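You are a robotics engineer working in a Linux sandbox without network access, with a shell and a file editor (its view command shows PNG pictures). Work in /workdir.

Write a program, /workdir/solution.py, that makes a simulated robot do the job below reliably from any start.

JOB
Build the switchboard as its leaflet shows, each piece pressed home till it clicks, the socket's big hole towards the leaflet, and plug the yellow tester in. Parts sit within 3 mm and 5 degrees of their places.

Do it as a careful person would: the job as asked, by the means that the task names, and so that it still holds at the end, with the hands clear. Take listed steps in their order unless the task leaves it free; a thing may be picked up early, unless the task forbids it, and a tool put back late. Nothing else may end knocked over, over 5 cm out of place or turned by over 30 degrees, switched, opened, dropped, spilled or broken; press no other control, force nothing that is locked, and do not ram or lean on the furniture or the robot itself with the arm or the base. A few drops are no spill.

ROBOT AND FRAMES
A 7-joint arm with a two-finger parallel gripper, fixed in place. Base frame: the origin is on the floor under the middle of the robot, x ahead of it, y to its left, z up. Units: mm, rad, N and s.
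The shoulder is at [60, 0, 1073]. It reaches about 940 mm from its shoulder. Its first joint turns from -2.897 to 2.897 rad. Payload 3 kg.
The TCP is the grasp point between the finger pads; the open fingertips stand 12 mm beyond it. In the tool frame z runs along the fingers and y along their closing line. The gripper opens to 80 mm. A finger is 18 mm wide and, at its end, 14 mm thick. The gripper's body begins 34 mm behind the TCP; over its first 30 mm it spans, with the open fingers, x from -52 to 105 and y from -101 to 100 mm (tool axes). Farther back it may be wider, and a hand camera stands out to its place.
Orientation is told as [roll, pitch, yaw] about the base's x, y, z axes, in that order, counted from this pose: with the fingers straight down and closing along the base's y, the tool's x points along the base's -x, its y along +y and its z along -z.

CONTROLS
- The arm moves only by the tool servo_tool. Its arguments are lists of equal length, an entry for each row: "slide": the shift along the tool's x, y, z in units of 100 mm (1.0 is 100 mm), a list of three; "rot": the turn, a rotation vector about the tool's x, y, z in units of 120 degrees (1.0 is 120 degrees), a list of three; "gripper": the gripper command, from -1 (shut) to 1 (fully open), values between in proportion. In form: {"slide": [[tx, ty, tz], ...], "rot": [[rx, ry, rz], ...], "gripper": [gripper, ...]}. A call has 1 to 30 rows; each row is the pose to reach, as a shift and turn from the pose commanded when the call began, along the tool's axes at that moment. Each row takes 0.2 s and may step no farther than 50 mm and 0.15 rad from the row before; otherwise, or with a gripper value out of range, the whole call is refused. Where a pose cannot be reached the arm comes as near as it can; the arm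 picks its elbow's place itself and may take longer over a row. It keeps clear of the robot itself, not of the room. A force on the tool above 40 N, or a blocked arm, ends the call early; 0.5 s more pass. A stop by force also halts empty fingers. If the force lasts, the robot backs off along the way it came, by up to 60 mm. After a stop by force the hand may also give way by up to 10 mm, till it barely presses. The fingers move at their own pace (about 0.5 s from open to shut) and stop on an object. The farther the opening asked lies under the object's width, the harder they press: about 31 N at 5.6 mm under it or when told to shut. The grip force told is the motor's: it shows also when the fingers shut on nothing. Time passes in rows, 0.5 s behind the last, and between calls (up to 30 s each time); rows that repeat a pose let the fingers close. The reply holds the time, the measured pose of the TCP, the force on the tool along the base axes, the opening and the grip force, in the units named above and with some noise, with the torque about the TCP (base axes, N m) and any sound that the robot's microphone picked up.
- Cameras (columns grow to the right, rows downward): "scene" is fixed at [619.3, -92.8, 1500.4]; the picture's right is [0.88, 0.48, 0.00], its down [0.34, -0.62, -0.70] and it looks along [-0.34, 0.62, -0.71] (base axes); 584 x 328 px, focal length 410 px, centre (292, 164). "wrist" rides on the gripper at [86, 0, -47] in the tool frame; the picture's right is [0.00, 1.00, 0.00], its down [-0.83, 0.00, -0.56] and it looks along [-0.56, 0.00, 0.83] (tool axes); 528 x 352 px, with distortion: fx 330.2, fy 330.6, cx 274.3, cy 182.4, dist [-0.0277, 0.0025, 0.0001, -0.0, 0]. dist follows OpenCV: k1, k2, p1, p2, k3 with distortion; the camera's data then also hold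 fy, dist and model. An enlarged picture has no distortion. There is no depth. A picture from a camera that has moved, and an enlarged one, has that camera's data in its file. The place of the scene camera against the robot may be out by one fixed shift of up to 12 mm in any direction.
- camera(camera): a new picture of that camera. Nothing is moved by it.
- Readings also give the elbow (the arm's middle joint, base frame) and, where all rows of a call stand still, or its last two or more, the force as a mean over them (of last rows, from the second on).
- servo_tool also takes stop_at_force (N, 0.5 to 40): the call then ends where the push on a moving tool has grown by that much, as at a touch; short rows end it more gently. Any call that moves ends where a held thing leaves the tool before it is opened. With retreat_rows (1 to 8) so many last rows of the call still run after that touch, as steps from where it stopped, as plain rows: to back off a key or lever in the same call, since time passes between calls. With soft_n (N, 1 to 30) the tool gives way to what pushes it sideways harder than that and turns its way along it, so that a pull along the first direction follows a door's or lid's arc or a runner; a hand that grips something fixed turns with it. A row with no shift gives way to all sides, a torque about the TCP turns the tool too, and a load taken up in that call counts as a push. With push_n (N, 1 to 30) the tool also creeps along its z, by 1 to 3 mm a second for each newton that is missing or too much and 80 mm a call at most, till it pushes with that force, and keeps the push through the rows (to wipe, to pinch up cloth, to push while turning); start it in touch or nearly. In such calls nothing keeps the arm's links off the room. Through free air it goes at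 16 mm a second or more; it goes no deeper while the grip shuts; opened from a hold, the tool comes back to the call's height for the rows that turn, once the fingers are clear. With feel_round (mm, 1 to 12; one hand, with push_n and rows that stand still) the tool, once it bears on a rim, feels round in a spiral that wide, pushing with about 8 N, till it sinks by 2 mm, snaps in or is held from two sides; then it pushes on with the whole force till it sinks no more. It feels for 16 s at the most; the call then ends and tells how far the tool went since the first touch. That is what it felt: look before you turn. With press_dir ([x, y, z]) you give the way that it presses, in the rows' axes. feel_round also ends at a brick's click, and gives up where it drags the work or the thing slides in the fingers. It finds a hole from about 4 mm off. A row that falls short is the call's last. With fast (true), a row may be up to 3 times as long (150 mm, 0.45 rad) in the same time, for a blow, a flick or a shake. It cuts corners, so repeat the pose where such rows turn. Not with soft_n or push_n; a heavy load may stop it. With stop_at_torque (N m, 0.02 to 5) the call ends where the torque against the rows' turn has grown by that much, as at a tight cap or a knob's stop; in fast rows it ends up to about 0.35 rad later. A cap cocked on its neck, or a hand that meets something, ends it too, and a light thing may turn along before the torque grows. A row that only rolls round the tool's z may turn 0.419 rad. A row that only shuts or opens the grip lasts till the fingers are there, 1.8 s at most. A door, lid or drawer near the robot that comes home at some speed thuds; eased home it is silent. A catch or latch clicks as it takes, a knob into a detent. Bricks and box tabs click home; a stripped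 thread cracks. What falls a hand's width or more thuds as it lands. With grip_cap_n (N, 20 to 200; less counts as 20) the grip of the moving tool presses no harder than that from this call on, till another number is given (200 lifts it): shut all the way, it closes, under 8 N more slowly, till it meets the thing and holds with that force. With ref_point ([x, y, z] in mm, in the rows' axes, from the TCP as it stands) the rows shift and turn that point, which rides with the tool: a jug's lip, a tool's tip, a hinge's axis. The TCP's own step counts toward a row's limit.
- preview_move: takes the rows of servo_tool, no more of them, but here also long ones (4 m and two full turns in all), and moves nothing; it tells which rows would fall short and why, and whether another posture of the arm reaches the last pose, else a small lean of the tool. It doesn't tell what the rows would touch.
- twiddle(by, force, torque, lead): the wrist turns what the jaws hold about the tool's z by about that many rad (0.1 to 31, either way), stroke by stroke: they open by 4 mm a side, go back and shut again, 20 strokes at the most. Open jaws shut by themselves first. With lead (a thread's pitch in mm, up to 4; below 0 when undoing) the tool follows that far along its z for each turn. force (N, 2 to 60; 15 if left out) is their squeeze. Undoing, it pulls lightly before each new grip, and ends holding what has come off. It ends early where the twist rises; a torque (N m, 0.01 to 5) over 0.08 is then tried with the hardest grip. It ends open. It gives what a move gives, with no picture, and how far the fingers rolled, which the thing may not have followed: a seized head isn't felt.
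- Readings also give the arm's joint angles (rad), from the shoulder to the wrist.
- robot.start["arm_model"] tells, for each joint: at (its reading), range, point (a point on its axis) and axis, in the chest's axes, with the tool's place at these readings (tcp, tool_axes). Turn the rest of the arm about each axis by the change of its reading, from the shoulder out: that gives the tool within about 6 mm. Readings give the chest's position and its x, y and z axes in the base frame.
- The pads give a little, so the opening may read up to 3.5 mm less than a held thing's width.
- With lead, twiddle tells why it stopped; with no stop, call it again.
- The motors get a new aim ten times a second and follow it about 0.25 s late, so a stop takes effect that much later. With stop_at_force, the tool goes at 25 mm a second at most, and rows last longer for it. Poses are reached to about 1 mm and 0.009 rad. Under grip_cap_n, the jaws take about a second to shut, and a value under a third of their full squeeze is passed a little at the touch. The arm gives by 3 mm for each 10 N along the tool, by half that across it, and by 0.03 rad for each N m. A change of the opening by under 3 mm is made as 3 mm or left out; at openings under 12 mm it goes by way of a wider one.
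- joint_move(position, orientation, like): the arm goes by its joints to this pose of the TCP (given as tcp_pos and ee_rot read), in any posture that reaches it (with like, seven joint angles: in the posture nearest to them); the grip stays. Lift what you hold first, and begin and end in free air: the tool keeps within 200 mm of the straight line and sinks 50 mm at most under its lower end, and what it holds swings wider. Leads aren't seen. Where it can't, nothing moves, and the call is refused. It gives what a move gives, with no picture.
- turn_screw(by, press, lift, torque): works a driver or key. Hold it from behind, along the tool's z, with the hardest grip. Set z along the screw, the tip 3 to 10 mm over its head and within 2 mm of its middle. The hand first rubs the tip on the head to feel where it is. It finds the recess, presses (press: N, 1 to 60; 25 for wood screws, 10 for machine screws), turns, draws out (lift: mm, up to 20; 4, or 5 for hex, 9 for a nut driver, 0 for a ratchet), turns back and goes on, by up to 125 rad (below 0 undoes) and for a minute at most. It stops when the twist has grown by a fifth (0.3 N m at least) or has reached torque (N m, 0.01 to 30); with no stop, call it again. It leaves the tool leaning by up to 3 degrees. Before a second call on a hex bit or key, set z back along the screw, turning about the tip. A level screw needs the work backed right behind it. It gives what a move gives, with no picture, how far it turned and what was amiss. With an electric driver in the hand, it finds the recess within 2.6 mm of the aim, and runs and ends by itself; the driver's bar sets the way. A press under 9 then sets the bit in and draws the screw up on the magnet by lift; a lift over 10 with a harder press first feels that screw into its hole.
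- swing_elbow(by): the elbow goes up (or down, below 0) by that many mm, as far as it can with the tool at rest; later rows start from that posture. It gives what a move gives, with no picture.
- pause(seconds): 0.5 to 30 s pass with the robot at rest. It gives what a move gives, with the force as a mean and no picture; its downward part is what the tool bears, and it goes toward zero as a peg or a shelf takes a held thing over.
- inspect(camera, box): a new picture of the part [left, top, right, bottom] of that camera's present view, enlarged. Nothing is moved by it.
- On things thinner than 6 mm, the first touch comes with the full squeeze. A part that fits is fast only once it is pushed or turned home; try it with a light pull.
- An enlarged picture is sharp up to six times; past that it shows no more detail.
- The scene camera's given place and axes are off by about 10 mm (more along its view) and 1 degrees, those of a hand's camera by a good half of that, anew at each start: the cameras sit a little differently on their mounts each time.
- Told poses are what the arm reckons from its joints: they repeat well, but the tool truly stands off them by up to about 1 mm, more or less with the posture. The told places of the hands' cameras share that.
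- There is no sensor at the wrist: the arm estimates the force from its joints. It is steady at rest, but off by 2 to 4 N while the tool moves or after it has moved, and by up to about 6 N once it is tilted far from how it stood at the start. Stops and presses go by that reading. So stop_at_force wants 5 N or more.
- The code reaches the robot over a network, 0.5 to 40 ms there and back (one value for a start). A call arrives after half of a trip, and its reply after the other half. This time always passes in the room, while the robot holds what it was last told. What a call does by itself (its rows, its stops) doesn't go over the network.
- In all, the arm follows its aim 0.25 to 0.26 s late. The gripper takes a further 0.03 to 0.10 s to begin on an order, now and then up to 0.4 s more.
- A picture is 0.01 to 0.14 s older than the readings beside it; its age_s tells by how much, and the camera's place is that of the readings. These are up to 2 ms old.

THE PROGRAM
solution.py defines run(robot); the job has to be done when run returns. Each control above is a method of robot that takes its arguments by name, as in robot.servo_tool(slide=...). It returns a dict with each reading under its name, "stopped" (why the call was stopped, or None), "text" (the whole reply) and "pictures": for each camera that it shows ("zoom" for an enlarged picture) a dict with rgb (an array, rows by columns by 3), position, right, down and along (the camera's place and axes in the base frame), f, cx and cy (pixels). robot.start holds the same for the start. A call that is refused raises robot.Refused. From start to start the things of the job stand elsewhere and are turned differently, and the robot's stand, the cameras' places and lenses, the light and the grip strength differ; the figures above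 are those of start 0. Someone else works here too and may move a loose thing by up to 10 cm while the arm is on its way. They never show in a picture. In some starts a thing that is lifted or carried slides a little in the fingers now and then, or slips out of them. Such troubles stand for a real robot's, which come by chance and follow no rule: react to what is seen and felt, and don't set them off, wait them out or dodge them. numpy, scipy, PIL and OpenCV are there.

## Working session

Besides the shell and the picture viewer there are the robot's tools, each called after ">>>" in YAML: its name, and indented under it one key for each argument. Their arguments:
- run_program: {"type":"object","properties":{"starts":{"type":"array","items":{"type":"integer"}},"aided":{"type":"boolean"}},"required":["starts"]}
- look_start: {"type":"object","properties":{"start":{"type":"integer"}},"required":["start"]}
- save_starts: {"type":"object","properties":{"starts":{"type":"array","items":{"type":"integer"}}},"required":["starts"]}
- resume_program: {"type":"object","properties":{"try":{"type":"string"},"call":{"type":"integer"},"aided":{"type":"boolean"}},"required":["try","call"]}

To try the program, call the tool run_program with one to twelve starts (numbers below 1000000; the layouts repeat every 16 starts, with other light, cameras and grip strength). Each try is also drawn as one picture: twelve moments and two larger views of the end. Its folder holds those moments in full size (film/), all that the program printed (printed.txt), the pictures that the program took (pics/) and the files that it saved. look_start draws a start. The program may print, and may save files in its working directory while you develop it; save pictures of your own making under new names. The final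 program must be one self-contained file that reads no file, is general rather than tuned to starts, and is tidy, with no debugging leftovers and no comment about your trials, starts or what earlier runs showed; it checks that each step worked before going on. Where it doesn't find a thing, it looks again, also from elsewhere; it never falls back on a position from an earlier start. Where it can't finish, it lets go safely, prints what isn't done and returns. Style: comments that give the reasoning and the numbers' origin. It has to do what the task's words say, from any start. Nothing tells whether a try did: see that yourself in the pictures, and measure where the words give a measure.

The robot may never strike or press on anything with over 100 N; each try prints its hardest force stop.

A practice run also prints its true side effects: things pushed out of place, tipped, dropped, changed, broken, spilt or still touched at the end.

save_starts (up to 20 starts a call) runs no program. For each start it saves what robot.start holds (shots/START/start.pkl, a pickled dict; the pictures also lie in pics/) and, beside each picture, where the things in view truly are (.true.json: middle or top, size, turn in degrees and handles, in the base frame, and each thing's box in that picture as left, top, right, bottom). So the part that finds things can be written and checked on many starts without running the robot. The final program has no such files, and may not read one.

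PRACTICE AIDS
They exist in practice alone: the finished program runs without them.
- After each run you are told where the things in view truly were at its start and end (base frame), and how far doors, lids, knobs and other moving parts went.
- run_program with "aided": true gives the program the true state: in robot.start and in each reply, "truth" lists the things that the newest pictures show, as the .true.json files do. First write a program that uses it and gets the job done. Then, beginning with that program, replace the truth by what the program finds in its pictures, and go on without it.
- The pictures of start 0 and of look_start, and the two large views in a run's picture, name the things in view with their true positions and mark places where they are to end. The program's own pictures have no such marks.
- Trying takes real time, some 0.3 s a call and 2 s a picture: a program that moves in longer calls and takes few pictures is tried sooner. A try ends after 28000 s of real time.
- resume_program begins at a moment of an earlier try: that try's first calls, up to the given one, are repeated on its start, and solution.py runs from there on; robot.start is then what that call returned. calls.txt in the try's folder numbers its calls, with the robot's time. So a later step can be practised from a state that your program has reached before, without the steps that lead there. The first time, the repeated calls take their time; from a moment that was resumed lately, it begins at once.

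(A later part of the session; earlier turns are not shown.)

```bash
cd /workdir; cat src/a_geom.py src/b_shapes.py src/e_arm.py
```

```text
import contextlib
import itertools
import cv2
import numpy as np
from scipy import ndimage
from scipy.linalg import block_diag
from scipy.optimize import least_squares
from scipy.spatial import ConvexHull
from scipy.spatial.transform import Rotation

# ======================================================================
# Poses: 4 x 4 matrices, lengths in mm
# ======================================================================
UP = np.array([0.0, 0.0, 1.0])
deg = np.radians


def pose(p=(0, 0, 0), R=None):
    T = np.eye(4)
    T[:3, 3] = p
    if R is not None:
        T[:3, :3] = R
    return T


def shift(x=0.0, y=0.0, z=0.0):
    return pose((x, y, z))


def turn(axis, angle):
    """A turn about the axis 'x', 'y' or 'z'."""
    i, j = {'x': (1, 2), 'y': (2, 0), 'z': (0, 1)}[axis]
    T = np.eye(4)
    T[i, i] = T[j, j] = np.cos(angle)
    T[j, i] = np.sin(angle)
    T[i, j] = -T[j, i]
    return T


def rotmat(rotvec):
    return cv2.Rodrigues(np.array(rotvec, float))[0]


def rotvec(R):
    return Rotation.from_matrix(R[:3, :3]).as_rotvec()


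def inv(T):
    return pose(-T[:3, :3].T @ T[:3, 3], T[:3, :3].T)


def apply(T, points):
    return np.asarray(points, float) @ T[:3, :3].T + T[:3, 3]


def raised(T, dz):
    return shift(z=dz) @ T


def unit(v):
    return v / (np.linalg.norm(v, axis=-1, keepdims=True) + 1e-12)


def angle_between(a, b):
    return float(np.arccos(np.clip(unit(a) @ unit(b), -1, 1)))


def apart(A, B):
    """Distance and angle between two poses."""
    cos = (np.trace(A[:3, :3].T @ B[:3, :3]) - 1) / 2
    return float(np.linalg.norm(A[:3, 3] - B[:3, 3])), float(np.arccos(np.clip(cos, -1, 1)))


def between(A, B, t):
    """The pose the fraction t of the straight way from A to B."""
    R = A[:3, :3] @ rotmat(t * rotvec(A[:3, :3].T @ B[:3, :3]))
    return pose(A[:3, 3] + t * (B[:3, 3] - A[:3, 3]), R)


def heading(v):
    return float(np.arctan2(v[1], v[0]))


def wrap(a):
    return (a + np.pi) % (2 * np.pi) - np.pi


# ======================================================================
# Shapes: unions of convex solids, used both for seeing and for planning
# ======================================================================
class Solid:
    """The convex hull of some corners, with one colour."""

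    def __init__(self, corners, colour='white'):
        self.corners = np.array(corners, float)
        self.colour = colour
        hull = ConvexHull(self.corners)
        eq = hull.equations
        self.planes = eq[np.unique(eq.round(4) + 0.0, axis=0, return_index=True)[1]]
        self.edges = []         # (end, end, normal, normal)
        for i, neighbours in enumerate(hull.neighbors):
            for j in neighbours:
                if j > i and eq[i, :3] @ eq[j, :3] < 0.9995:
                    a, b = np.intersect1d(hull.simplices[i], hull.simplices[j])
                    self.edges.append((self.corners[a], self.corners[b], eq[i, :3], eq[j, :3]))

    def moved(self, T):
        return Solid(apply(T, self.corners), self.colour)

    def distance(self, points):
        """A lower bound of the distance to the solid; below 0 inside it."""
        return (points @ self.planes[:, :3].T + self.planes[:, 3]).max(-1)

    def blocks(self, points, eye):
        """Whether the solid stands between each point and the eye."""
        d = points @ self.planes[:, :3].T + self.planes[:, 3] + 0.05
        rate = self.planes[:, :3] @ eye + self.planes[:, 3] + 0.05 - d
        t = -d / np.where(np.abs(rate) < 1e-9, 1e-9, rate)
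        enter = np.where(rate < 0, t, 0).max(1)
        leave = np.where(rate >= 0, t, 1).min(1)
        return np.maximum(enter, 0) < np.minimum(leave, 1)


def rect(hx, hy, z, x=0.0, y=0.0):
    return [(x - hx, y - hy, z), (x + hx, y - hy, z), (x + hx, y + hy, z), (x - hx, y + hy, z)]


def ring(r, z, x=0.0, y=0.0, n=16):
    return [(x + r * np.cos(a), y + r * np.sin(a), z) for a in np.arange(n) * 2 * np.pi / n]


def brick(x0, x1, y0, y1, z0, z1, colour='white'):
    return Solid(list(itertools.product((x0, x1), (y0, y1), (z0, z1))), colour)


def lathe(profile, colour, x=0.0, y=0.0, n=16):
    """A round solid about z from (radius, height) pairs."""
    return Solid([p for r, z in profile for p in ring(r, z, x, y, n)], colour)


def frame(hx, hy, wx, wy, z0, z1, colour):
    """A rectangular frame: outer half sizes hx, hy, window half sizes wx, wy."""
    return [brick(-hx, hx, -hy, -wy, z0, z1, colour), brick(-hx, hx, wy, hy, z0, z1, colour),
            brick(-hx, -wx, -wy, wy, z0, z1, colour), brick(wx, hx, -wy, wy, z0, z1, colour)]


class Shape:
    """Solids, and marks (outlines of holes on faces that look up, with their colour)."""

    def __init__(self, solids, marks=(), step=3.0):
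        self.solids = sorted(solids, key=lambda solid: solid.corners[:, 2].mean())
        self.marks = [(np.array(outline, float), colour) for outline, colour in marks]
        self.corners = np.vstack([s.corners for s in solids])
        self.low, self.high = self.corners.min(0), self.corners.max(0)
        self.middle = (self.low + self.high) / 2
        self.radius = float(np.linalg.norm(self.corners - self.middle, axis=1).max())
        half = (self.high - self.low) / 2
        self.arms = np.sqrt(half @ half - half ** 2)        # how far it stands out from each axis
        edges = [e for s in solids for e in s.edges]
        for outline, _ in self.marks:
            edges += [(a, b, UP, UP) for a, b in zip(outline, np.roll(outline, 1, 0))]
        rows = []
        for a, b, n1, n2 in edges:
            length = np.linalg.norm(b - a)
            n = max(1, int(round(length / step)))
            rows += [np.r_[a + (b - a) * (k + 0.5) / n, (b - a) / length, n1, n2, length / n]
                     for k in range(n)]
        rows = np.array(rows)
        p, n1, n2 = rows[:, 0:3], rows[:, 6:9], rows[:, 9:12]
        # Where two solids meet flush, the seam is no edge.
        buried1 = self.distance(p + 0.1 * n1 - 0.05 * n2) < 0
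        buried2 = self.distance(p + 0.1 * n2 - 0.05 * n1) < 0
        hollow = self.distance(p + 0.1 * (n1 + n2)) < 0
        rows = rows[np.where(buried1 | buried2, hollow & (buried1 ^ buried2), True)]
        self.points, self.tangents, self.n1, self.n2 = (rows[:, k:k + 3] for k in (0, 3, 6, 9))
        self.lengths = rows[:, 12]
        # Facets of a round face (under 35 degrees apart) only show as its outline.
        cos = (self.n1 * self.n2).sum(1)
        self.sharp = (cos < np.cos(deg(35))) | (cos > 0.9999)

    def distance(self, points):
        return np.min([s.distance(points) for s in self.solids], axis=0)

    def blocks(self, points, eye):
        return np.any([s.blocks(points, eye) for s in self.solids], axis=0)
# ======================================================================
# The kit. Sizes were measured in calibrated close-ups, to about 0.3 mm.
# In the board's frame the origin is the middle of the box's rim, x runs
# from the light switches to the socket and y points at the leaflet.
# ======================================================================
BOX_HEIGHT = 49.5               # the rim above the table
PITCH = 22.8                    # from one window of the grid to the next
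GRID_TOP = 6.0
FLANGE = (22.7, 31.0)           # a module's face plate: lower and upper side above its foot
PEGS = ((-106.0, 0.0), (106.0, 20.0))
# The socket's holes and the tester's pins: x, y, radius and length of the pin.
PINS = ((0.0, 12.5, 3.5, 20.6), (9.53, -9.72, 2.5, 15.9), (-9.53, -9.72, 2.5, 15.9))
TESTER_RADIUS, TESTER_TOP = 21.0, 28.0

BOX = Shape(frame(119, 42, 96, 38, -39, 0, 'white')
            + [brick(-96, 96, -38, 38, -39, -33, 'white'),
               brick(-135, 135, -54, 54, -BOX_HEIGHT, -39, 'brown')]
            + [lathe([(2.9, 0), (2.9, 3.2), (1.9, 4.3)], 'dark', x, y) for x, y in PEGS])
GRID = Shape(frame(119, 42, 90, 21.2, 0, GRID_TOP, 'dark')
             + [brick(x - 1.2, x + 1.2, -21.2, 21.2, 0, GRID_TOP, 'dark') for x in PITCH * np.arange(-3, 3)],
             [(rect(3.5, 3.5, GRID_TOP, x, y), 'hole') for x, y in PEGS])
COVER = Shape(frame(123, 46, 92.8, 23.5, 6, 12, 'brown') + frame(123, 46, 120, 43, 0, 6, 'brown'))
REST_HEIGHT = {GRID: 14.0, COVER: 6.0}      # the wooden rests that these two come on
TESTER_BODY = Shape([lathe([(20, 0), (TESTER_RADIUS, 1), (TESTER_RADIUS, 25), (18, TESTER_TOP)], 'yellow', n=32)], step=2)
TESTER = Shape(TESTER_BODY.solids
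               + [lathe([(r - 0.9, -length), (r, 1.2 - length), (r, 0)], 'brass', x, y, 12)
                  for x, y, r, length in PINS]
               + [lathe([(2.5, TESTER_TOP), (2.5, TESTER_TOP + 0.8)], 'glass', x, 8, 12) for x in (-10, 0, 10)],
               step=2)
PIN_BLOCK = Shape([brick(-24, 24, -24, 24, 0, 23, 'wood')],
                  [(ring(r + 0.8, 23, x, y), 'hole') for x, y, r, _ in PINS])


def module(half_width, colour, extras=(), marks=()):
    """A dark body with a chamfered foot under a face plate that is 45 mm long."""
    x, y = half_width - 1.35, 20.8
    body = Solid(rect(x - 2, y - 2, 0) + rect(x, y, 2.2) + rect(x, y, FLANGE[0]), 'dark')
    plate = brick(-half_width, half_width, -22.5, 22.5, *FLANGE, colour)
    return Shape([body, plate, *extras], marks, step=2)


def rocker(colour):
    """Two wedges that meet in a shallow V."""
    return [Solid([(x, v, z) for x in (-8.5, 8.5) for v, z in ((0, 31), (0, 32.4), (y, 31), (y, 34.7))], colour)
            for y in (-17, 17)]


def button(radius, colour):
    return [lathe([(radius, 31), (radius, 33.4), (radius - 0.8, 34.2)], colour)]


SWITCH = module(11.1, 'white', rocker('white'))
BELL = module(11.1, 'blue', button(7.3, 'white'))
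BREAKER = module(11.1, 'dark', button(5, 'orange'))
LAMP = module(11.1, 'green', button(6, 'green'))
POWER = module(11.1, 'red', rocker('red'))
SOCKET = module(22.5, 'white', marks=[(ring(r + 0.35, 31, x, y), 'hole') for x, y, r, _ in PINS])

MODULES = (SWITCH, BELL, BREAKER, LAMP, POWER, SOCKET)
# ======================================================================
# The arm's kinematics and bulk
# ======================================================================
DOWN = np.diag([-1.0, 1.0, -1.0, 1.0])      # the tool's axes at roll = pitch = yaw = 0
TIP = 12.0                                  # the fingertips beyond the TCP
PAD = 3.0                                   # the pads' middle beyond the TCP


def tool_pose(reading):
    return pose(reading['tcp_pos'], Rotation.from_euler('xyz', reading['ee_rot']).as_matrix()) @ DOWN


def turns(axis, angles):
    """Rotation matrices for an array of angles."""
    i, j = {'y': (2, 0), 'z': (0, 1)}[axis]
    R = np.zeros(np.shape(angles) + (3, 3)) + np.eye(3)
    R[..., i, i] = R[..., j, j] = np.cos(angles)
    R[..., j, i] = np.sin(angles)
    R[..., i, j] = -R[..., j, i]
    return R


class Arm:
    """Joints turn about z, y, z, y, z, y, z of the upright arm; lengths come from arm_model."""
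    AXES = 'zyzyzyz'
    # Balls (x, y, z, radius) round the elbow, the forearm with its bulge, and the wrist.
    BALLS = {3: [(0, 0, 0, 90), (-82, 0, 90, 70)],
             4: [(0, 0, -230, 65), (0, 60, -160, 45), (0, 85, -90, 45), (0, 70, 0, 65)],
             5: [(0, 0, 0, 62), (-88, 0, 15, 55), (-88, 0, -40, 58)]}

    def __init__(self, start):
        model = start['arm_model']
        points, axes = np.array(model['point'] + [model['tcp']], float), np.array(model['axis'], float)
        for i in range(6, -1, -1):          # turn every joint back to zero, from the hand inwards
            R = rotmat(-unit(axes[i]) * model['at'][i])
            points[i + 1:] = (points[i + 1:] - points[i]) @ R.T + points[i]
        self.shoulder = points[0] + start['chest position']
        self.links = np.diff(points, axis=0) * [1, 0, 1]
        self.upper = points[3] - points[1]
        self.fore = points[5] - points[3]
        self.hand = points[7] - points[5]
        self.limits = np.array(model['range'], float)

    def frames(self, q):
        """The seven links' frames and the tool's."""
        T, frames = pose(self.shoulder), []
        for axis, angle, link in zip(self.AXES, q, self.links):
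            frames.append(T @ turn(axis, angle))
            T = frames[-1] @ pose(link)
        return frames + [T]

    def balls(self, q):
        frames = self.frames(q)
        return np.array([[*apply(frames[k], b[:3]), b[3]] for k, balls in self.BALLS.items() for b in balls])

    def postures(self, T):
        """Joint angles that reach the tool pose, in closed form for a sweep of the last joint."""
        q7 = np.tile(np.arange(*self.limits[6], 0.025), 2)
        branch = np.repeat([1, -1], len(q7) // 2)
        R6 = T[:3, :3] @ turns('z', -q7)
        reach = T[:3, 3] - R6 @ self.hand - self.shoulder
        a, b = np.linalg.norm(self.upper), np.linalg.norm(self.fore)
        stretched = np.arctan2(self.upper[0], self.upper[2]) - np.arctan2(self.fore[0], self.fore[2])
        with np.errstate(invalid='ignore'):
            q4 = stretched + np.arccos(((reach ** 2).sum(1) - a * a - b * b) / (2 * a * b))
            v4 = turns('y', -q4) @ self.upper + self.fore
            v6 = np.einsum('nji,nj->ni', R6, reach)
            q6 = wrap(branch * np.arccos(v4[:, 2] / np.hypot(v6[:, 0], v6[:, 2])) - np.arctan2(v6[:, 0], v6[:, 2]))
            u = np.einsum('nij,nj->ni', turns('y', q6), v6)
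            q5 = wrap(np.arctan2(0, v4[:, 0]) - np.arctan2(u[:, 1], u[:, 0]))
            R3 = R6 @ turns('y', -q6) @ turns('z', -q5) @ turns('y', -q4)
            q1, q3 = np.arctan2(R3[:, 1, 2], R3[:, 0, 2]), np.arctan2(R3[:, 2, 1], -R3[:, 2, 0])
            q2 = np.arccos(np.clip(R3[:, 2, 2], -1, 1))
            q = np.vstack([np.column_stack([q1, q2, q3, q4, q5, q6, q7]),
                           np.column_stack([wrap(q1 + np.pi), -q2, wrap(q3 + np.pi), q4, q5, q6, q7])])
            # Keep 0.12 rad from the stops, and the elbow bent enough for a sound force reading.
            ok = ((q > self.limits[:, 0] + 0.12) & (q < self.limits[:, 1] - 0.12)).all(1)
            return q[ok & (q[:, 3] > stretched + 0.25) & (np.abs(q[:, 2]) < 1.4)]

    def strain(self, q):
        """How awkward postures are: elbow aside, forearm rolled, near a stop or stretched."""
        room = np.minimum(q - self.limits[:, 0], self.limits[:, 1] - q)
        return (q[..., 2] ** 2 + 0.15 * q[..., 4] ** 2 + 8 * (np.maximum(0.45 - room, 0) ** 2).sum(-1)
                + 4 * np.maximum(1.1 - q[..., 3], 0) ** 2)


def skin(solids, spacing):
    """Points all over the solids' surfaces, about `spacing` mm apart."""
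    points = []
    for solid in solids:
        for a, b, c in solid.corners[ConvexHull(solid.corners).simplices]:
            n = int(max(np.linalg.norm(b - a), np.linalg.norm(c - a), np.linalg.norm(c - b)) / spacing * 1.5) + 1
            i, j = np.triu_indices(n + 1)
            points.append(a + np.outer(i / n, b - a) + np.outer((n - j) / n, c - a))
    points = np.vstack(points)
    thinned = points[np.unique(np.floor(points / spacing), axis=0, return_index=True)[1]]
    return np.vstack([thinned] + [s.corners for s in solids])


# The hand in tool axes: stated sizes, completed from pictures and from touching a table with it.
# The finger is the one on +y, with its pad at y = 0.
FINGER = Shape([Solid(rect(9, 7.25, TIP, y=7.25) + rect(10.5, 13.25, -24, y=13.25) + rect(10.5, 13.25, -36, y=13.25))])
HAND = Shape([Solid(rect(19, 98, -34) + rect(26, 102, -64) + rect(32, 104, -100) + rect(32, 104, -150)),
              brick(-53, -25, -45, 45, -90, -44),                                     # block on its back
              Solid([(x, y, z) for x, z in ((99, -42), (74, -54), (90, -78), (107, -62)) for y in (-14, 14)]),
              Solid([(x, y, z) for x, z in ((85, -60), (90, -75), (25, -82), (25, -100)) for y in (-7, 7)]),
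              lathe([(47, -100), (47, -165)], 'white')], step=50)
FINGER_SKIN, HAND_SKIN = skin(FINGER.solids, 3.5), skin(HAND.solids, 7.0)
CAMERA = pose((86, 0, -47), np.column_stack([(0, 1, 0), (-0.8271, 0, -0.562), (-0.562, 0, 0.8271)]))


def finger_poses(opening):
    return [turn('z', a) @ shift(y=opening / 2) for a in (0, np.pi)]


def finger_points(opening):
    return np.vstack([apply(T, FINGER_SKIN) for T in finger_poses(opening)])


def hand_points(opening):
    return np.vstack([finger_points(opening), HAND_SKIN])


class Terrain:
    """Heights of all that stands on the table, on a raster in the table's frame.

    A pose that is clear of it can always be left, and reached, straight up.
    """
    CELL = 1.5
    XS, YS = np.arange(-520, 720, CELL), np.arange(-640, 420, CELL)
    MARGINS = (1.5, 3.0, 4.5, 7.5, 12.0, 18.0)
    BARE = -1000.0
    BOWL = np.vstack([ring(1, 0, n=12), ring(0.7, -0.7, n=8), [(0, 0, -1)]])    # a ball's lower half

    def __init__(self, table, heights=None, things=()):
        self.table, self.back = table, inv(table)
        self.heights = (np.full((len(self.YS), len(self.XS)), self.BARE, np.float32)
                        if heights is None else heights.copy())
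        for shape, T in things:
            for solid in shape.solids:
                self._draw(solid, self.back @ T)
        self.grown, grown, last = [], self.heights, 0.0
        for margin in self.MARGINS:
            size = 2 * int(round((margin - last) / self.CELL)) + 1
            grown, last = cv2.dilate(grown, cv2.getStructuringElement(cv2.MORPH_ELLIPSE, (size, size))), margin
            self.grown.append(grown)

    def _draw(self, solid, T):
        i, j = self.cells(apply(T, solid.corners))
        rows, cols = slice(i.min(), i.max() + 1), slice(j.min(), j.max() + 1)
        normals = solid.planes[:, :3] @ T[:3, :3].T
        offsets = solid.planes[:, 3] - normals @ T[:3, 3] - 0.4
        nz = np.where(np.abs(normals[:, 2]) < 1e-6, 1e-6, normals[:, 2])
        z = -(self.XS[cols, None] * normals[:, 0] + self.YS[rows, None, None] * normals[:, 1] + offsets) / nz
        top, bottom = z[..., nz > 0].min(-1), z[..., nz < 0].max(-1)
        self.heights[rows, cols] = np.maximum(self.heights[rows, cols], np.where(top > bottom, top, self.BARE))

    @classmethod
    def cells(cls, local):
        return tuple(np.clip((local[..., k] - axis[0]) / cls.CELL + 0.5, 0, len(axis) - 1).astype(int)
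                     for k, axis in ((1, cls.YS), (0, cls.XS)))

    def height_at(self, points):
        """The top of what stands under the points, in the base frame."""
        return self.table[2, 3] + np.maximum(self.heights[self.cells(apply(self.back, points))], 0)

    def room(self, points, T=np.eye(4)):
        """The largest margin (mm) that the points keep from all things; the bare table is none of them."""
        local = apply(self.back @ T, points)
        cells, z, kept = self.cells(local), local[:, 2], 0.0
        for margin, grown in zip(self.MARGINS, self.grown):
            if (grown[cells] + 0.7 * margin > z).any():
                break
            kept = margin
        return kept

    def sunk(self, points):
        """How far the points would have to rise to be over everything."""
        return float((self.height_at(points) - points[:, 2]).max())

    def lowest(self, points, T=np.eye(4)):
        """The height of the lowest point over the table."""
        return float((points @ T[2, :3]).min() + T[2, 3] - self.table[2, 3])

    def clears_balls(self, balls, margin=10.0):
        points = (balls[:, None, :3] + (balls[:, None, 3:] + margin) * self.BOWL).reshape(-1, 3)
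        return bool((points[:, 2] > self.height_at(points)).all())
```

```bash
cd /workdir; cat src/f_scene.py src/g_hand.py; cat dev/tail.py dev/t_plan.py dev/build.sh dev/fake.py dev/lib.py
```

```text
# ======================================================================
# What is where
# ======================================================================
class Part:
    """One loose thing: its shape, where it belongs on the board, and where it was last seen."""

    def __init__(self, name, shape, seat=None):
        self.name, self.shape, self.seat = name, shape, seat
        self.T = None
        self.examined = False       # whether that pose comes from close-ups of several sides
        self.presses = 0            # how often the fingertips have pressed on it in its seat
        self.shoves = 0             # how often it has been pushed or drawn over the table
        self.mounted = False

    @property
    def middle(self):
        return apply(self.T, self.shape.middle)


def kit():
    """The parts in the leaflet's order; the slots run from the LIGHTS end, the socket takes two."""
    modules = [('first light switch', SWITCH), ('second light switch', SWITCH), ('bell button', BELL),
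               ('circuit breaker', BREAKER), ('pilot lamp', LAMP), ('power switch', POWER)]
    foot = GRID_TOP - FLANGE[0]
    return ([Part('grid', GRID, np.eye(4))]
            + [Part(name, shape, shift((k - 3.5) * PITCH, 0, foot)) for k, (name, shape) in enumerate(modules)]
            + [Part('socket', SOCKET, shift(3 * PITCH, 0, foot)), Part('cover', COVER, np.eye(4)),
               Part('tester', TESTER, shift(3 * PITCH, 0, foot + FLANGE[1]))])


class Scene:
    """The board, the parts, the walls and a map of all else that stands on the table."""
    LEAFLET_SLOPE = 265 / 193           # its height over its depth
    UNKNOWN = 60.0                      # the height allowed for what is no part of the kit

    def __init__(self, board):
        self.board = board
        self.parts = kit()
        self.block = Part('pin block', PIN_BLOCK)
        self.white = None
        self.rest = None                # the middle of the higher of the two rests
        self.setbacks = []              # tool poses at which a step failed
        # Till the table has been mapped, keep over the box and the way to it.
        self.wall, self.leaflet, self.edge = -260.0, 140.0, -300.0
        self.clutter = np.full((len(Terrain.YS), len(Terrain.XS)), 75, np.float32)

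    @property
    def table(self):
        return raised(self.board, -BOX_HEIGHT)

    def things(self, without=()):
        """The (shape, pose) pairs of the box and of the parts whose places are known."""
        return [(BOX, self.board)] + [(part.shape, part.T) for part in self.parts + [self.block]
                                      if part.T is not None and part not in without]

    def built(self):
        """The box and all that is mounted on it, as one shape."""
        mounted = [(part.shape, inv(self.board) @ part.T) for part in self.parts if part.mounted]
        return Shape(BOX.solids + [solid.moved(T) for shape, T in mounted for solid in shape.solids],
                     [(apply(T, outline), colour) for shape, T in mounted for outline, colour in shape.marks])

    def terrain(self, without=(), extra=()):
        x, y = np.meshgrid(Terrain.XS, Terrain.YS)
        heights = np.where(y > self.leaflet, np.maximum(self.clutter, (y - self.leaflet) * self.LEAFLET_SLOPE + 5),
                           self.clutter)
        heights[(x < self.wall) | (y > self.leaflet + 195)] = 2000
        return Terrain(self.table, heights.astype(np.float32), self.things(without) + list(extra))

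    def evidence(self, views, without=()):
        return [Evidence(view, self.things(without)) for view in views]

    def _flat(self, view, image):
        flat, valid = level_map(view, np.float32(image), self.table, Terrain.XS, Terrain.YS)
        return flat, valid & (level_map(view, np.uint8(view.covered), self.table, Terrain.XS, Terrain.YS)[0] == 0)

    def find_walls(self, views):
        """The wall, the leaflet and the table's front edge are where no view shows table any more."""
        table = np.max([np.prod(self._flat(view, view.odds[LABEL['table']]), axis=0) for view in views], axis=0) > 0.6
        columns = table[(Terrain.YS > -300) & (Terrain.YS < 150)].mean(0) > 0.15
        rows = table[:, np.abs(Terrain.XS) < 120].mean(1) > 0.15
        self.wall, self.leaflet = Terrain.XS[columns].min(), Terrain.YS[rows & (Terrain.YS < 250)].max()
        self.edge = Terrain.YS[ndimage.binary_opening(rows, iterations=10)].min() - 10

    def locate(self, part, views, near=None, anyhow=False):
        """Look for the part in the views, all over the table or only near a point. Lying anyhow,
        it may be on top of the board, and a module may show nothing but its dark body."""
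        shape, evidence = part.shape, self.evidence(views, [part])
        xs, ys = np.arange(self.wall + 10, 460, 3.0), np.arange(self.edge, self.leaflet - 8, 3.0)
        if near is not None:
            x, y, _ = apply(inv(self.table), near)
            xs, ys = xs[np.abs(xs - np.clip(x, xs[0], xs[-1])) < 90], ys[np.abs(ys - np.clip(y, ys[0], ys[-1])) < 90]
        colours = dict.fromkeys(KEY_COLOURS[shape] + ['dark'] * (anyhow and shape in MODULES))
        spots = [] if near is None else [near]
        for height in (16, BOX_HEIGHT + 18) if anyhow else (16,):
            for spot in seeds(shape, colours, evidence, raised(self.table, height), xs, ys):
                on_board = (np.abs(apply(inv(self.table), spot)[:2]) < BOX.high[:2] + shape.radius / 2).all()
                if (height < BOX_HEIGHT or on_board) and all(np.linalg.norm(spot - other) > 15 for other in spots):
                    spots.append(spot)
        if not spots:
            return None
        floor = self.table[2, 3]
        best = find_tester(evidence, spots, floor) if shape is TESTER else find_part(shape, evidence, spots, floor, anyhow)
        return best if best and best.sound else None

    def locate_all(self, views):
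        """Place all loose parts; gives those that want a closer look.

        Most are where they were last seen, or lie flat. Big and strongly coloured parts come
        first: what they explain can't be taken for another.
        """
        loose = sorted((part for part in self.parts + [self.block] if not part.mounted),
                       key=lambda part: list(KEY_COLOURS).index(part.shape))
        for part in loose:
            last, part.T, part.examined = part.T, None, False
            if last is not None and part.shape is not TESTER:       # that one looks the same when it has rolled
                evidence = self.evidence(views)
                sighting = rightly_spun(part.shape, Sighting(part.shape, last, evidence), evidence)
                part.T = sighting.T if sighting.sure else None
        doubtful = []
        for part in loose:
            if part.T is None:
                sighting = self.locate(part, views)
                part.T = sighting and sighting.T
                if part is not self.block and (part.shape is TESTER or not (sighting and sighting.sure)):
                    doubtful.append(part)
        for part in doubtful:
            if part.shape is not TESTER or part.T is None:
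                sighting = self.locate(part, views, anyhow=True)
                part.T = sighting and sighting.T
        if self.rest is None and self.parts[0].T is not None:
            self.rest = apply(inv(self.table), self.parts[0].middle)
        return [part for part in doubtful if part.T is not None]

    def infer_block(self):
        """A tester that stands straight is in its block, and hides most of it."""
        tester, block = self.parts[-1], self.block
        if (not tester.mounted and tester.T is not None and tester.T[2, 2] > np.cos(deg(6))
                and (block.T is None or apart(block.T, tester.T)[0] < 35)):
            block.T = tester.T @ shift(z=-PIN_BLOCK.high[2])

    def map_clutter(self, views):
        """Heights for what is neither bare table nor a known thing."""
        votes, hidden_by_known = [], False
        for view in views:
            known = cv2.dilate(np.uint8(labels(view, self.things()) != NOTHING), np.ones((5, 5)))
            known, valid = self._flat(view, known)
            hidden_by_known |= valid & (known > 0)
            # Near the brown cover and base, the table takes on their glow and looks like wood.
            groups = [('table',), ('wood', 'orange', 'brown'), ('white',), tuple(MATERIALS)]
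            votes.append([cv2.blur(self._flat(view, sum(view.odds[LABEL[name]] for name in group))[0], (3, 3))
                          * (valid & (known == 0)) for group in groups])
        table, wood, white, seen = np.max(votes, axis=0)
        # The tape across the table is white but flat.
        across = (Terrain.YS > -300) & (Terrain.YS < self.leaflet)
        tape = ndimage.binary_dilation((white[across] > 0.3).sum(0) > 0.5 * (seen[across] > 0.5).sum(0) + 30, iterations=3)
        bare = (table > 0.45) | ((seen < 0.5) & hidden_by_known) | (tape & (white + table > 0.4))
        low = ndimage.binary_opening(~bare, np.ones((4, 4)))
        tall = ndimage.binary_opening(low & (table + wood < 0.6), np.ones((6, 6)))
        x, y = np.meshgrid(Terrain.XS, Terrain.YS)
        by_grid = np.hypot(x - self.rest[0], y - self.rest[1]) < 105 if self.rest is not None else True
        wooden = np.where(by_grid, REST_HEIGHT[GRID], REST_HEIGHT[COVER])
        self.clutter = np.where(tall, self.UNKNOWN, np.where(low, wooden, Terrain.BARE)).astype(np.float32)
# ======================================================================
# Driving the robot
# ======================================================================
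class Trouble(Exception):
    """A step did not go as planned; the scene has to be looked at anew."""


class NoWay(Trouble):
    """The arm can't get to a pose; nothing has moved."""


class Hand:
    """The robot's controls in base-frame terms."""

    def __init__(self, robot):
        self.robot, self.reading = robot, robot.start
        self.arm, self.lens = Arm(robot.start), Lens()
        self.asked = 80.0               # the opening last asked for
        self.clicks = 0

    @property
    def T(self):
        return tool_pose(self.reading)

    @property
    def q(self):
        return np.array(self.reading['joint angles'], float)

    @property
    def opening(self):
        return float(self.reading['grip_width'])

    @property
    def force(self):
        return np.array(self.reading['contact_force'], float)

    def _note(self, reply):
        self.reading = reply
        heard = reply['text'].partition('heard:')[2]
        self.clicks += 'snap' in heard or 'click' in heard
        return reply['stopped']

    def rows(self, poses, **options):
        """Run through poses given in the tool's present axes; tells why the call stopped, if it did."""
        return self._note(self.robot.servo_tool(
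            slide=[(T[:3, 3] / 100).tolist() for T in poses],
            rot=[(rotvec(T) / deg(120)).tolist() for T in poses],
            gripper=[float(np.clip(self.asked / 40 - 1, -1, 1))] * len(poses), **options))

    def line(self, T, step=20.0, **options):
        """Go straight to a pose, in rows of `step` mm."""
        goal = inv(self.T) @ T
        distance, angle = apart(np.eye(4), goal)
        n = int(np.clip(np.ceil(max(distance / step, angle / 0.1)), 1, 30))
        return self.rows([between(np.eye(4), goal, (k + 1) / n) for k in range(n)], **options)

    def settle(self, T):
        """Take out what the arm falls short of a pose by."""
        for _ in range(3):
            distance, angle = apart(self.T, T)
            if distance < 0.3 and angle < 0.003:
                break
            self.line(T)

    def feel(self, T, step=2.0, force=8.0):
        """Go slowly towards a pose till something is touched; tells by how much it fell short."""
        self.line(T, step, stop_at_force=force)
        return apart(self.T, T)[0]

    def press(self, force, **options):
        """Push straight down, giving way to the sides, then take the load off again."""
        down = (-UP @ self.T[:3, :3]).tolist()
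        self.rows([np.eye(4)] * 8, push_n=force, press_dir=down, **options)
        deepest = self.T
        self.rows([pose(-0.25 * max(self.force[2], 0) * np.array(down))])     # the arm gives 0.3 mm a newton
        return deepest

    def jump(self, q):
        """Go by the joints to a posture near by, or straight to its pose if that is refused."""
        T = self.arm.frames(q)[-1]
        angles = Rotation.from_matrix((T @ DOWN)[:3, :3]).as_euler('xyz')
        try:
            return self._note(self.robot.joint_move(position=T[:3, 3].tolist(), orientation=angles.tolist(),
                                                    like=q.tolist()))
        except self.robot.Refused:
            return self.line(T)

    def set_opening(self, opening):
        self.asked = float(np.clip(opening, 0, 80))
        return self.rows([np.eye(4)])

    def wait(self, seconds=0.5):
        return self._note(self.robot.pause(seconds=seconds))

    def picture(self, points=None, border=10.0):
        """A picture of the hand camera, enlarged to the points and `border` mm round them."""
        lens = self.robot.start['pictures']['wrist']
        size = np.array(lens['rgb'].shape[1::-1])
        low, high = np.zeros(2), size
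        if points is not None:
            c = apply(inv(self.T @ CAMERA @ self.lens.offset), points)
            depth = np.maximum(c[:, 2:], 20.0)
            uv = c[:, :2] / depth * lens['f'] + [lens['cx'], lens['cy']]
            half = (uv.max(0) - uv.min(0)) / 2 + border * lens['f'] / depth.min()
            half = size / 2 * np.clip((half / size * 2).max(), 1 / 6, 1)
            middle = np.clip((uv.max(0) + uv.min(0)) / 2, half, size - half)
            low, high = middle - half, middle + half
        reply = self.robot.inspect(camera='wrist', box=[int(round(v)) for v in (*low, *high)])
        fingers = [(FINGER, self.T @ T) for T in finger_poses(self.opening)]
        return View(reply['pictures']['zoom'], self.lens, fingers)



import pickle, time, traceback
LOG=[]; SHOTS=[]
np.set_printoptions(precision=2,suppress=True,linewidth=170)
def _overlay(v,things,others=()):
    im=np.ascontiguousarray((255*np.clip(v.rgb/max(np.percentile(v.rgb,99.5),1),0,1)**0.75).astype(np.uint8))
    for s,T in things:
        i=seen_edges(v,s,T,[t for t in things if t[1] is not T]+list(others))
        h=s.tangents[i]*s.lengths[i,None]*0.2
        for a,b in zip(v.project(apply(T,s.points[i]-h)),v.project(apply(T,s.points[i]+h))):
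            cv2.line(im,tuple((a*16).astype(int).tolist()),tuple((b*16).astype(int).tolist()),(255,0,255),1,cv2.LINE_AA,4)
    return im
def shot(tag,things):
    if not LOG: return
    v=LOG[-1]['view']; im=_overlay(v,things)
    cv2.putText(im,tag,(4,14),0,0.5,(255,255,0),1,cv2.LINE_AA); cv2.imwrite('ov_%03d.jpg'%(len(LOG)-1),im[...,::-1]); LOG[-1]['things']=[(NAMES[s],T) for s,T in things]; LOG[-1]['tag']=tag
NAMES={v:k for k,v in list(globals().items()) if isinstance(v,Shape)}
_pic=Hand.picture
def _picture(self,*a,**k):
    v=_pic(self,*a,**k); LOG.append(dict(view=v,T=self.T,opening=self.opening,q=self.q,lens=self.lens.error.copy(),call=CALLS[0])); return v
Hand.picture=_picture
CALLS=[0]
class Spy:
    def __init__(s,r): s.r=r; s.start=r.start; s.Refused=r.Refused
    def __getattr__(s,n):
        f=getattr(s.r,n)
        def g(**k):
            CALLS[0]+=1; return f(**k)
        return g
def dump():
    out=[]
    for e in LOG:
        v=e['view']; d={k:x for k,x in e.items() if k!='view'}
        d['pic']=dict(rgb=v.rgb,position=v.told[:3,3],right=v.told[:3,0],down=v.told[:3,1],along=v.told[:3,2],f=v.told_f,cx=v.centre[0]+.5,cy=v.centre[1]+.5); out.append(d)
    pickle.dump(out,open('log.pkl','wb'))
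def state(h,S):
    return dict(call=CALLS[0],lens=h.lens.error.copy(),asked=h.asked,scene={k:(v.astype(np.int16) if k=='clutter' else v) for k,v in S.__dict__.items() if k not in('parts','block')},parts=[{k:v for k,v in p.__dict__.items() if k not in ('shape',)} for p in S.parts+[S.block]])
def restore(h,st):
    S=Scene(st['scene']['board']); S.__dict__.update(st['scene']); S.clutter=S.clutter.astype(np.float32); h.lens.error=st['lens'].copy(); h.lens.freeze(); h.asked=st['asked']
    for p,d in zip(S.parts+[S.block],st['parts']): p.__dict__.update(d)
    return S

def _wrap(cls,name,before=None,after=None):
    f=getattr(cls,name)
    def g(self,*a,**k):
        c=before(self,*a,**k) if before else None
        try: return f(self,*a,**k)
        finally:
            if after: after(self,c,*a,**k)
    setattr(cls,name,g)
JOB=[None]; STATES={}; VERBOSE=[]
def say(*a): VERBOSE.append(' '.join(str(x) for x in (CALLS[0],f'p{len(LOG)-1}')+a))
def loc(p): L=inv(JOB[0].scene.table)@p.T; return f'{apply(L,p.shape.middle).round()} tilt {np.degrees(np.arccos(L[2,2].clip(-1,1))):.0f}'
def _conf(s,c,p): shot('confirm',[(p.shape,p.T)]); b=max(LAST,key=lambda x:x.support); say(' confirm %.1fmm %.1fd sup %.2f share %.2f'%(apart(c,p.T)[0],np.degrees(apart(c,p.T)[1]),b.support,b.share))
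_wrap(Surveyor,'confirm',lambda s,p:p.T,_conf)
_wrap(Surveyor,'examine',lambda s,p,*a:p.T,lambda s,c,p,*a:(shot('examine',[(p.shape,p.T)]),say(' examine',p.name,loc(p),'%.1fmm %.1fd'%(apart(c,p.T)[0],np.degrees(apart(c,p.T)[1])))) if p.T is not None else say(' examine LOST',p.name))
def _lih(s,c,*a):
    if not hasattr(s,'fits'): return
    f,b=(s.fits+[None])[:2]; shot('hand',[(x.shape,x.T) for x in s.fits if x and NAMES.setdefault(x.shape,'built')]); R=s.hand.T[:3,:3]; d=np.r_[apply(f.T,f.shape.middle)-apply(s.hand.T@c,f.shape.middle),rotvec(f.T[:3,:3]@(s.hand.T@c)[:3,:3].T)]
    say(' inhand',(d[:3]@R).round(1),np.degrees(d[3:]@R).round(1),'sup %.2f'%f.support,*((b.strayed()[:3].round(1),'%.2f'%b.support) if b else ()))
_wrap(Handler,'look_in_hand',lambda s,*a:s.hold,_lih)
_wrap(Handler,'pick',lambda s,p,g:say('PICK',p.name,loc(p),'xyz'[np.abs(g.closing).argmax()],f'w{g.width:.0f} l{np.degrees(g.lean):.0f} d{g.depth} o{g.opening:.0f}'),lambda s,c,p,g:say(' w',s.hand.opening))
_wrap(Handler,'drag',lambda s,p,t,w:say('DRAG',p.name,loc(p),(w@s.scene.board[:3,:3]).round()))
_wrap(Handler,'set_down',lambda s,g:say('LAY',(inv(s.scene.table)@g)[:3,3].round()))
_wrap(Handler,'mount',lambda s,g:say('MOUNT'))
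_wrap(Handler,'press',lambda s,p,g:say('PRESS'))
_wrap(Handler,'back_out',lambda s:say('BACKOUT'))
_wrap(Surveyor,'_map',None,lambda s,c,v:say('MAP missing',[p.name for p in s.scene.parts+[s.scene.block] if p.T is None]))
_wrap(Hand,'feel',None,lambda s,c,T,*a:say(' feel short',(s.T-T)[:3,3].round(1),'STOP') if s.reading['stopped'] else None)
_wrap(Hand,'press',lambda s,*a,**k:s.T,lambda s,c,*a,**k:say(' press',k,(s.T-c)[:3,3].round(1),'clicks',s.clicks))
_hp=Hand.press
def _hp1(s,*a,**k):
    c=s.T; d=_hp(s,*a,**k); say('  deepest %.1f'%(d-c)[2,3]); return d
Hand.press=_hp1
_pp=Handler.press
def _pp1(s,*a):
    d=_pp(s,*a); say('  proud %.1f'%d); return d
Handler.press=_pp1
_si=Sighting.__init__
LAST=[]
def _si1(s,*a,**k): _si(s,*a,**k); LAST.append(s); del LAST[:-7]
Sighting.__init__=_si1
_note0=Hand._note
def _note1(s,r):
    if 'heard' in r['text']: say(' HEARD',r['text'].partition('heard:')[2].split('\n')[0])
    if r['stopped'] and 'as was asked' not in r['stopped']: say(' STOPPED',r['stopped'][:150])
    return _note0(s,r)
Hand._note=_note1
def _ns(s): STATES[CALLS[0]]=state(s.hand,s.scene); say('--- state')
_wrap(Job,'next_step',_ns)
_print=print
def print(*a,**k): say('PRINT',*a); _print(*a,**k)
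_run=run
RESUME=None
def run(robot):
    robot=Spy(robot); init=Job.__init__
    def init2(s,r): init(s,r); JOB[0]=s
    Job.__init__=init2
    if RESUME:
        st=pickle.loads(RESUME); CALLS[0]=st['call']
        def fl(s,*a): s.ready=True; s.scene=restore(s.hand,st); s.pilot.terrain=s.scene.terrain()
        Surveyor.first_look=fl
    try: _run(robot)
    except Exception: traceback.print_exc(file=__import__('sys').stdout); say(traceback.format_exc())
    finally:
        dump(); pickle.dump(STATES,open('states.pkl','wb')); open('verbose.txt','w').write('\n'.join(VERBOSE)+'\n')
from fake import *
from data import *
import time
sel=[int(a) for a in sys.argv[1:] if a.isdigit()]
def scene_of(r):
    n,views,B,lens=load(r); S=Scene(B); S.wall,S.leaflet,S.clutter,S.rest=pickle.load(open(r+'/room.pkl','rb'))
    tr=[(nm,T) for nm,T,_ in true_poses(r)]
    for p,(nm,T) in zip(S.parts+[S.block],pickle.load(open(r+'/found.pkl','rb'))):
        p.T=T
        if T is None or (p.shape is TESTER and n in (3,25)): p.T=dict(tr).get(nm)
    return n,S
def show(m): g=m.grip; return f"{m.part.name[:3]}:{'M' if m.mounts else 'L' if m.goal[2,2]<.9 else 'U'}{np.degrees(g.lean):.0f}/{m.cost:.0f} "
if __name__=='__main__':
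  for r in RUNS:
    if sel and int(r.split('start')[1]) not in sel: continue
    n,S=scene_of(r); J=Job(Fake(n)); J.eyes.scene=S; t0=time.time(); out=[f'{n}: ']
    def carry(m):
        m.part.T=landed(m.part.shape,m.goal); m.part.mounted=m.mounts
        if not m.mounts or m.cost>4.5: out.append(show(m))
    def drag(p,tool,way): p.T=pose(way)@p.T; out.append(f'{p.name[:3]}:DRAG{(way@S.board[:3,:3])[:2].round()} ')
    J.carry_out=carry; J.handler.drag=drag
    try:
        for k in range(26):
            if all(p.mounted for p in S.parts): break
            J.next_step()()
        else: out.append('**LOOP**')
    except Trouble as t: out.append('**'+str(t))
    print(''.join(out),round(time.time()-t0),flush=True)
#!/bin/bash
# build.sh [run call] : dev build, optionally resuming from a saved state
cd /workdir; cat src/*.py dev/tail.py > solution.py
if [ -n "$1" ]; then python - <<P
import pickle
st=pickle.load(open('/workdir/runs/$1/states.pkl','rb'))[$2]
open('/workdir/solution.py','a').write('\nimport zlib\nRESUME=zlib.decompress(%r)\n'%__import__('zlib').compress(pickle.dumps(st)))
P
fi
python -c "compile(open('/workdir/solution.py').read(),'s','exec')"
# kinematic stand-in for the robot: no physics, blank pictures
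from lib import *
class Fake:
    class Refused(Exception): pass
    def __init__(s,n):
        s.start=pickle.load(open(f'/workdir/shots/{n}/start.pkl','rb')); s.arm=Arm(s.start); s.q=np.array(s.start['joint angles']); s.T=tool_pose(s.start); s.w=80; s.calls=0
    def r(s):
        s.calls+=1
        return dict(time=0,tcp_pos=s.T[:3,3].copy(),ee_rot=Rotation.from_matrix((s.T@DOWN)[:3,:3]).as_euler('xyz'),contact_force=[0,0,0],grip_width=s.w,text='',stopped=None,**{'joint angles':s.q})
    def servo_tool(s,slide,rot,gripper,**k):
        s.T=s.T@pose(np.array(slide[-1])*100,rotmat(np.array(rot[-1])*deg(120))); Q=s.arm.postures(s.T); s.w=40*(gripper[-1]+1)
        if len(Q): s.q=Q[((Q-s.q)**2).sum(1).argmin()]
        else: print('NO IK in servo')
        return s.r()
    def joint_move(s,position,orientation,like):
        s.q=np.array(like); s.T=s.arm.frames(s.q)[-1]; return s.r()
    def inspect(s,camera,box):
        C=s.T@CAMERA
        return dict(pictures=dict(zoom=dict(rgb=np.zeros((352,528,3),np.uint8),position=C[:3,3],right=C[:3,0],down=C[:3,1],along=C[:3,2],f=330,cx=264,cy=176)))
import glob,sys,pickle,json,os
sys.path.insert(0,'/workdir/dev')
for f in sorted(glob.glob('/workdir/src/*.py')): exec(compile(open(f).read(),f,'exec'))
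from mont import mont
np.set_printoptions(precision=3,suppress=True,linewidth=170)
def overlay(v,things,k=1,others=()):
    im=(255*np.clip(v.rgb/max(np.percentile(v.rgb,99.5),1),0,1)**0.75).astype(np.uint8)
    if k!=1: im=cv2.resize(im,None,fx=k,fy=k,interpolation=cv2.INTER_CUBIC)
    im=np.ascontiguousarray(im)
    for s,T in things:
        i=seen_edges(v,s,T,[t for t in things if t[1] is not T]+list(others))
        h=s.tangents[i]*s.lengths[i,None]*0.25
        for a,b in zip(v.project(apply(T,s.points[i]-h)),v.project(apply(T,s.points[i]+h))):
            cv2.line(im,tuple((((a+.5)*k-.5)*16).astype(int).tolist()),tuple((((b+.5)*k-.5)*16).astype(int).tolist()),(255,0,255),1,cv2.LINE_AA,4)
    return im
PAL=np.array([(150,150,0),(255,150,80),(140,50,30),(30,30,30),(255,255,255),(0,0,255),(0,200,0),(255,0,0),(255,255,0),(255,0,255)],np.float32)
def classes(v): return np.einsum('kij,kc->ijc',np.array(v.odds[:10]),PAL).astype(np.uint8)
def crop(v,things,p,r=45,size=220,others=()):
    im=overlay(v,things,3,others); c=(v.project(np.array(p))+.5)*3; h=r*float(v.scale(np.array(p)))*3
    M=np.array([[size/2/h,0,size/2-c[0]*size/2/h],[0,size/2/h,size/2-c[1]*size/2/h]])
    return cv2.warpAffine(im,M,(size,size),flags=cv2.INTER_LINEAR)
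def runlog(r):
    L=pickle.load(open(f'/workdir/runs/{r}/log.pkl','rb')); out=[]
    for e in L:
        lens=Lens(); lens.error=L[-1]['lens'].copy(); lens.freeze()
        v=View(e['pic'],lens,[(FINGER,e['T']@T) for T in finger_poses(e['opening'])]); v.e=e; out.append(v)
    return out
def runscene(r,call=None):
    S=pickle.load(open(f'/workdir/runs/{r}/states.pkl','rb')); st=S[max(k for k in S if call is None or k<=call)]
    s=Scene(st['scene']['board']); s.__dict__.update(st['scene']); s.clutter=s.clutter.astype(np.float32)
    for p,d in zip(s.parts+[s.block],st['parts']): p.__dict__.update(d)
    return s
```

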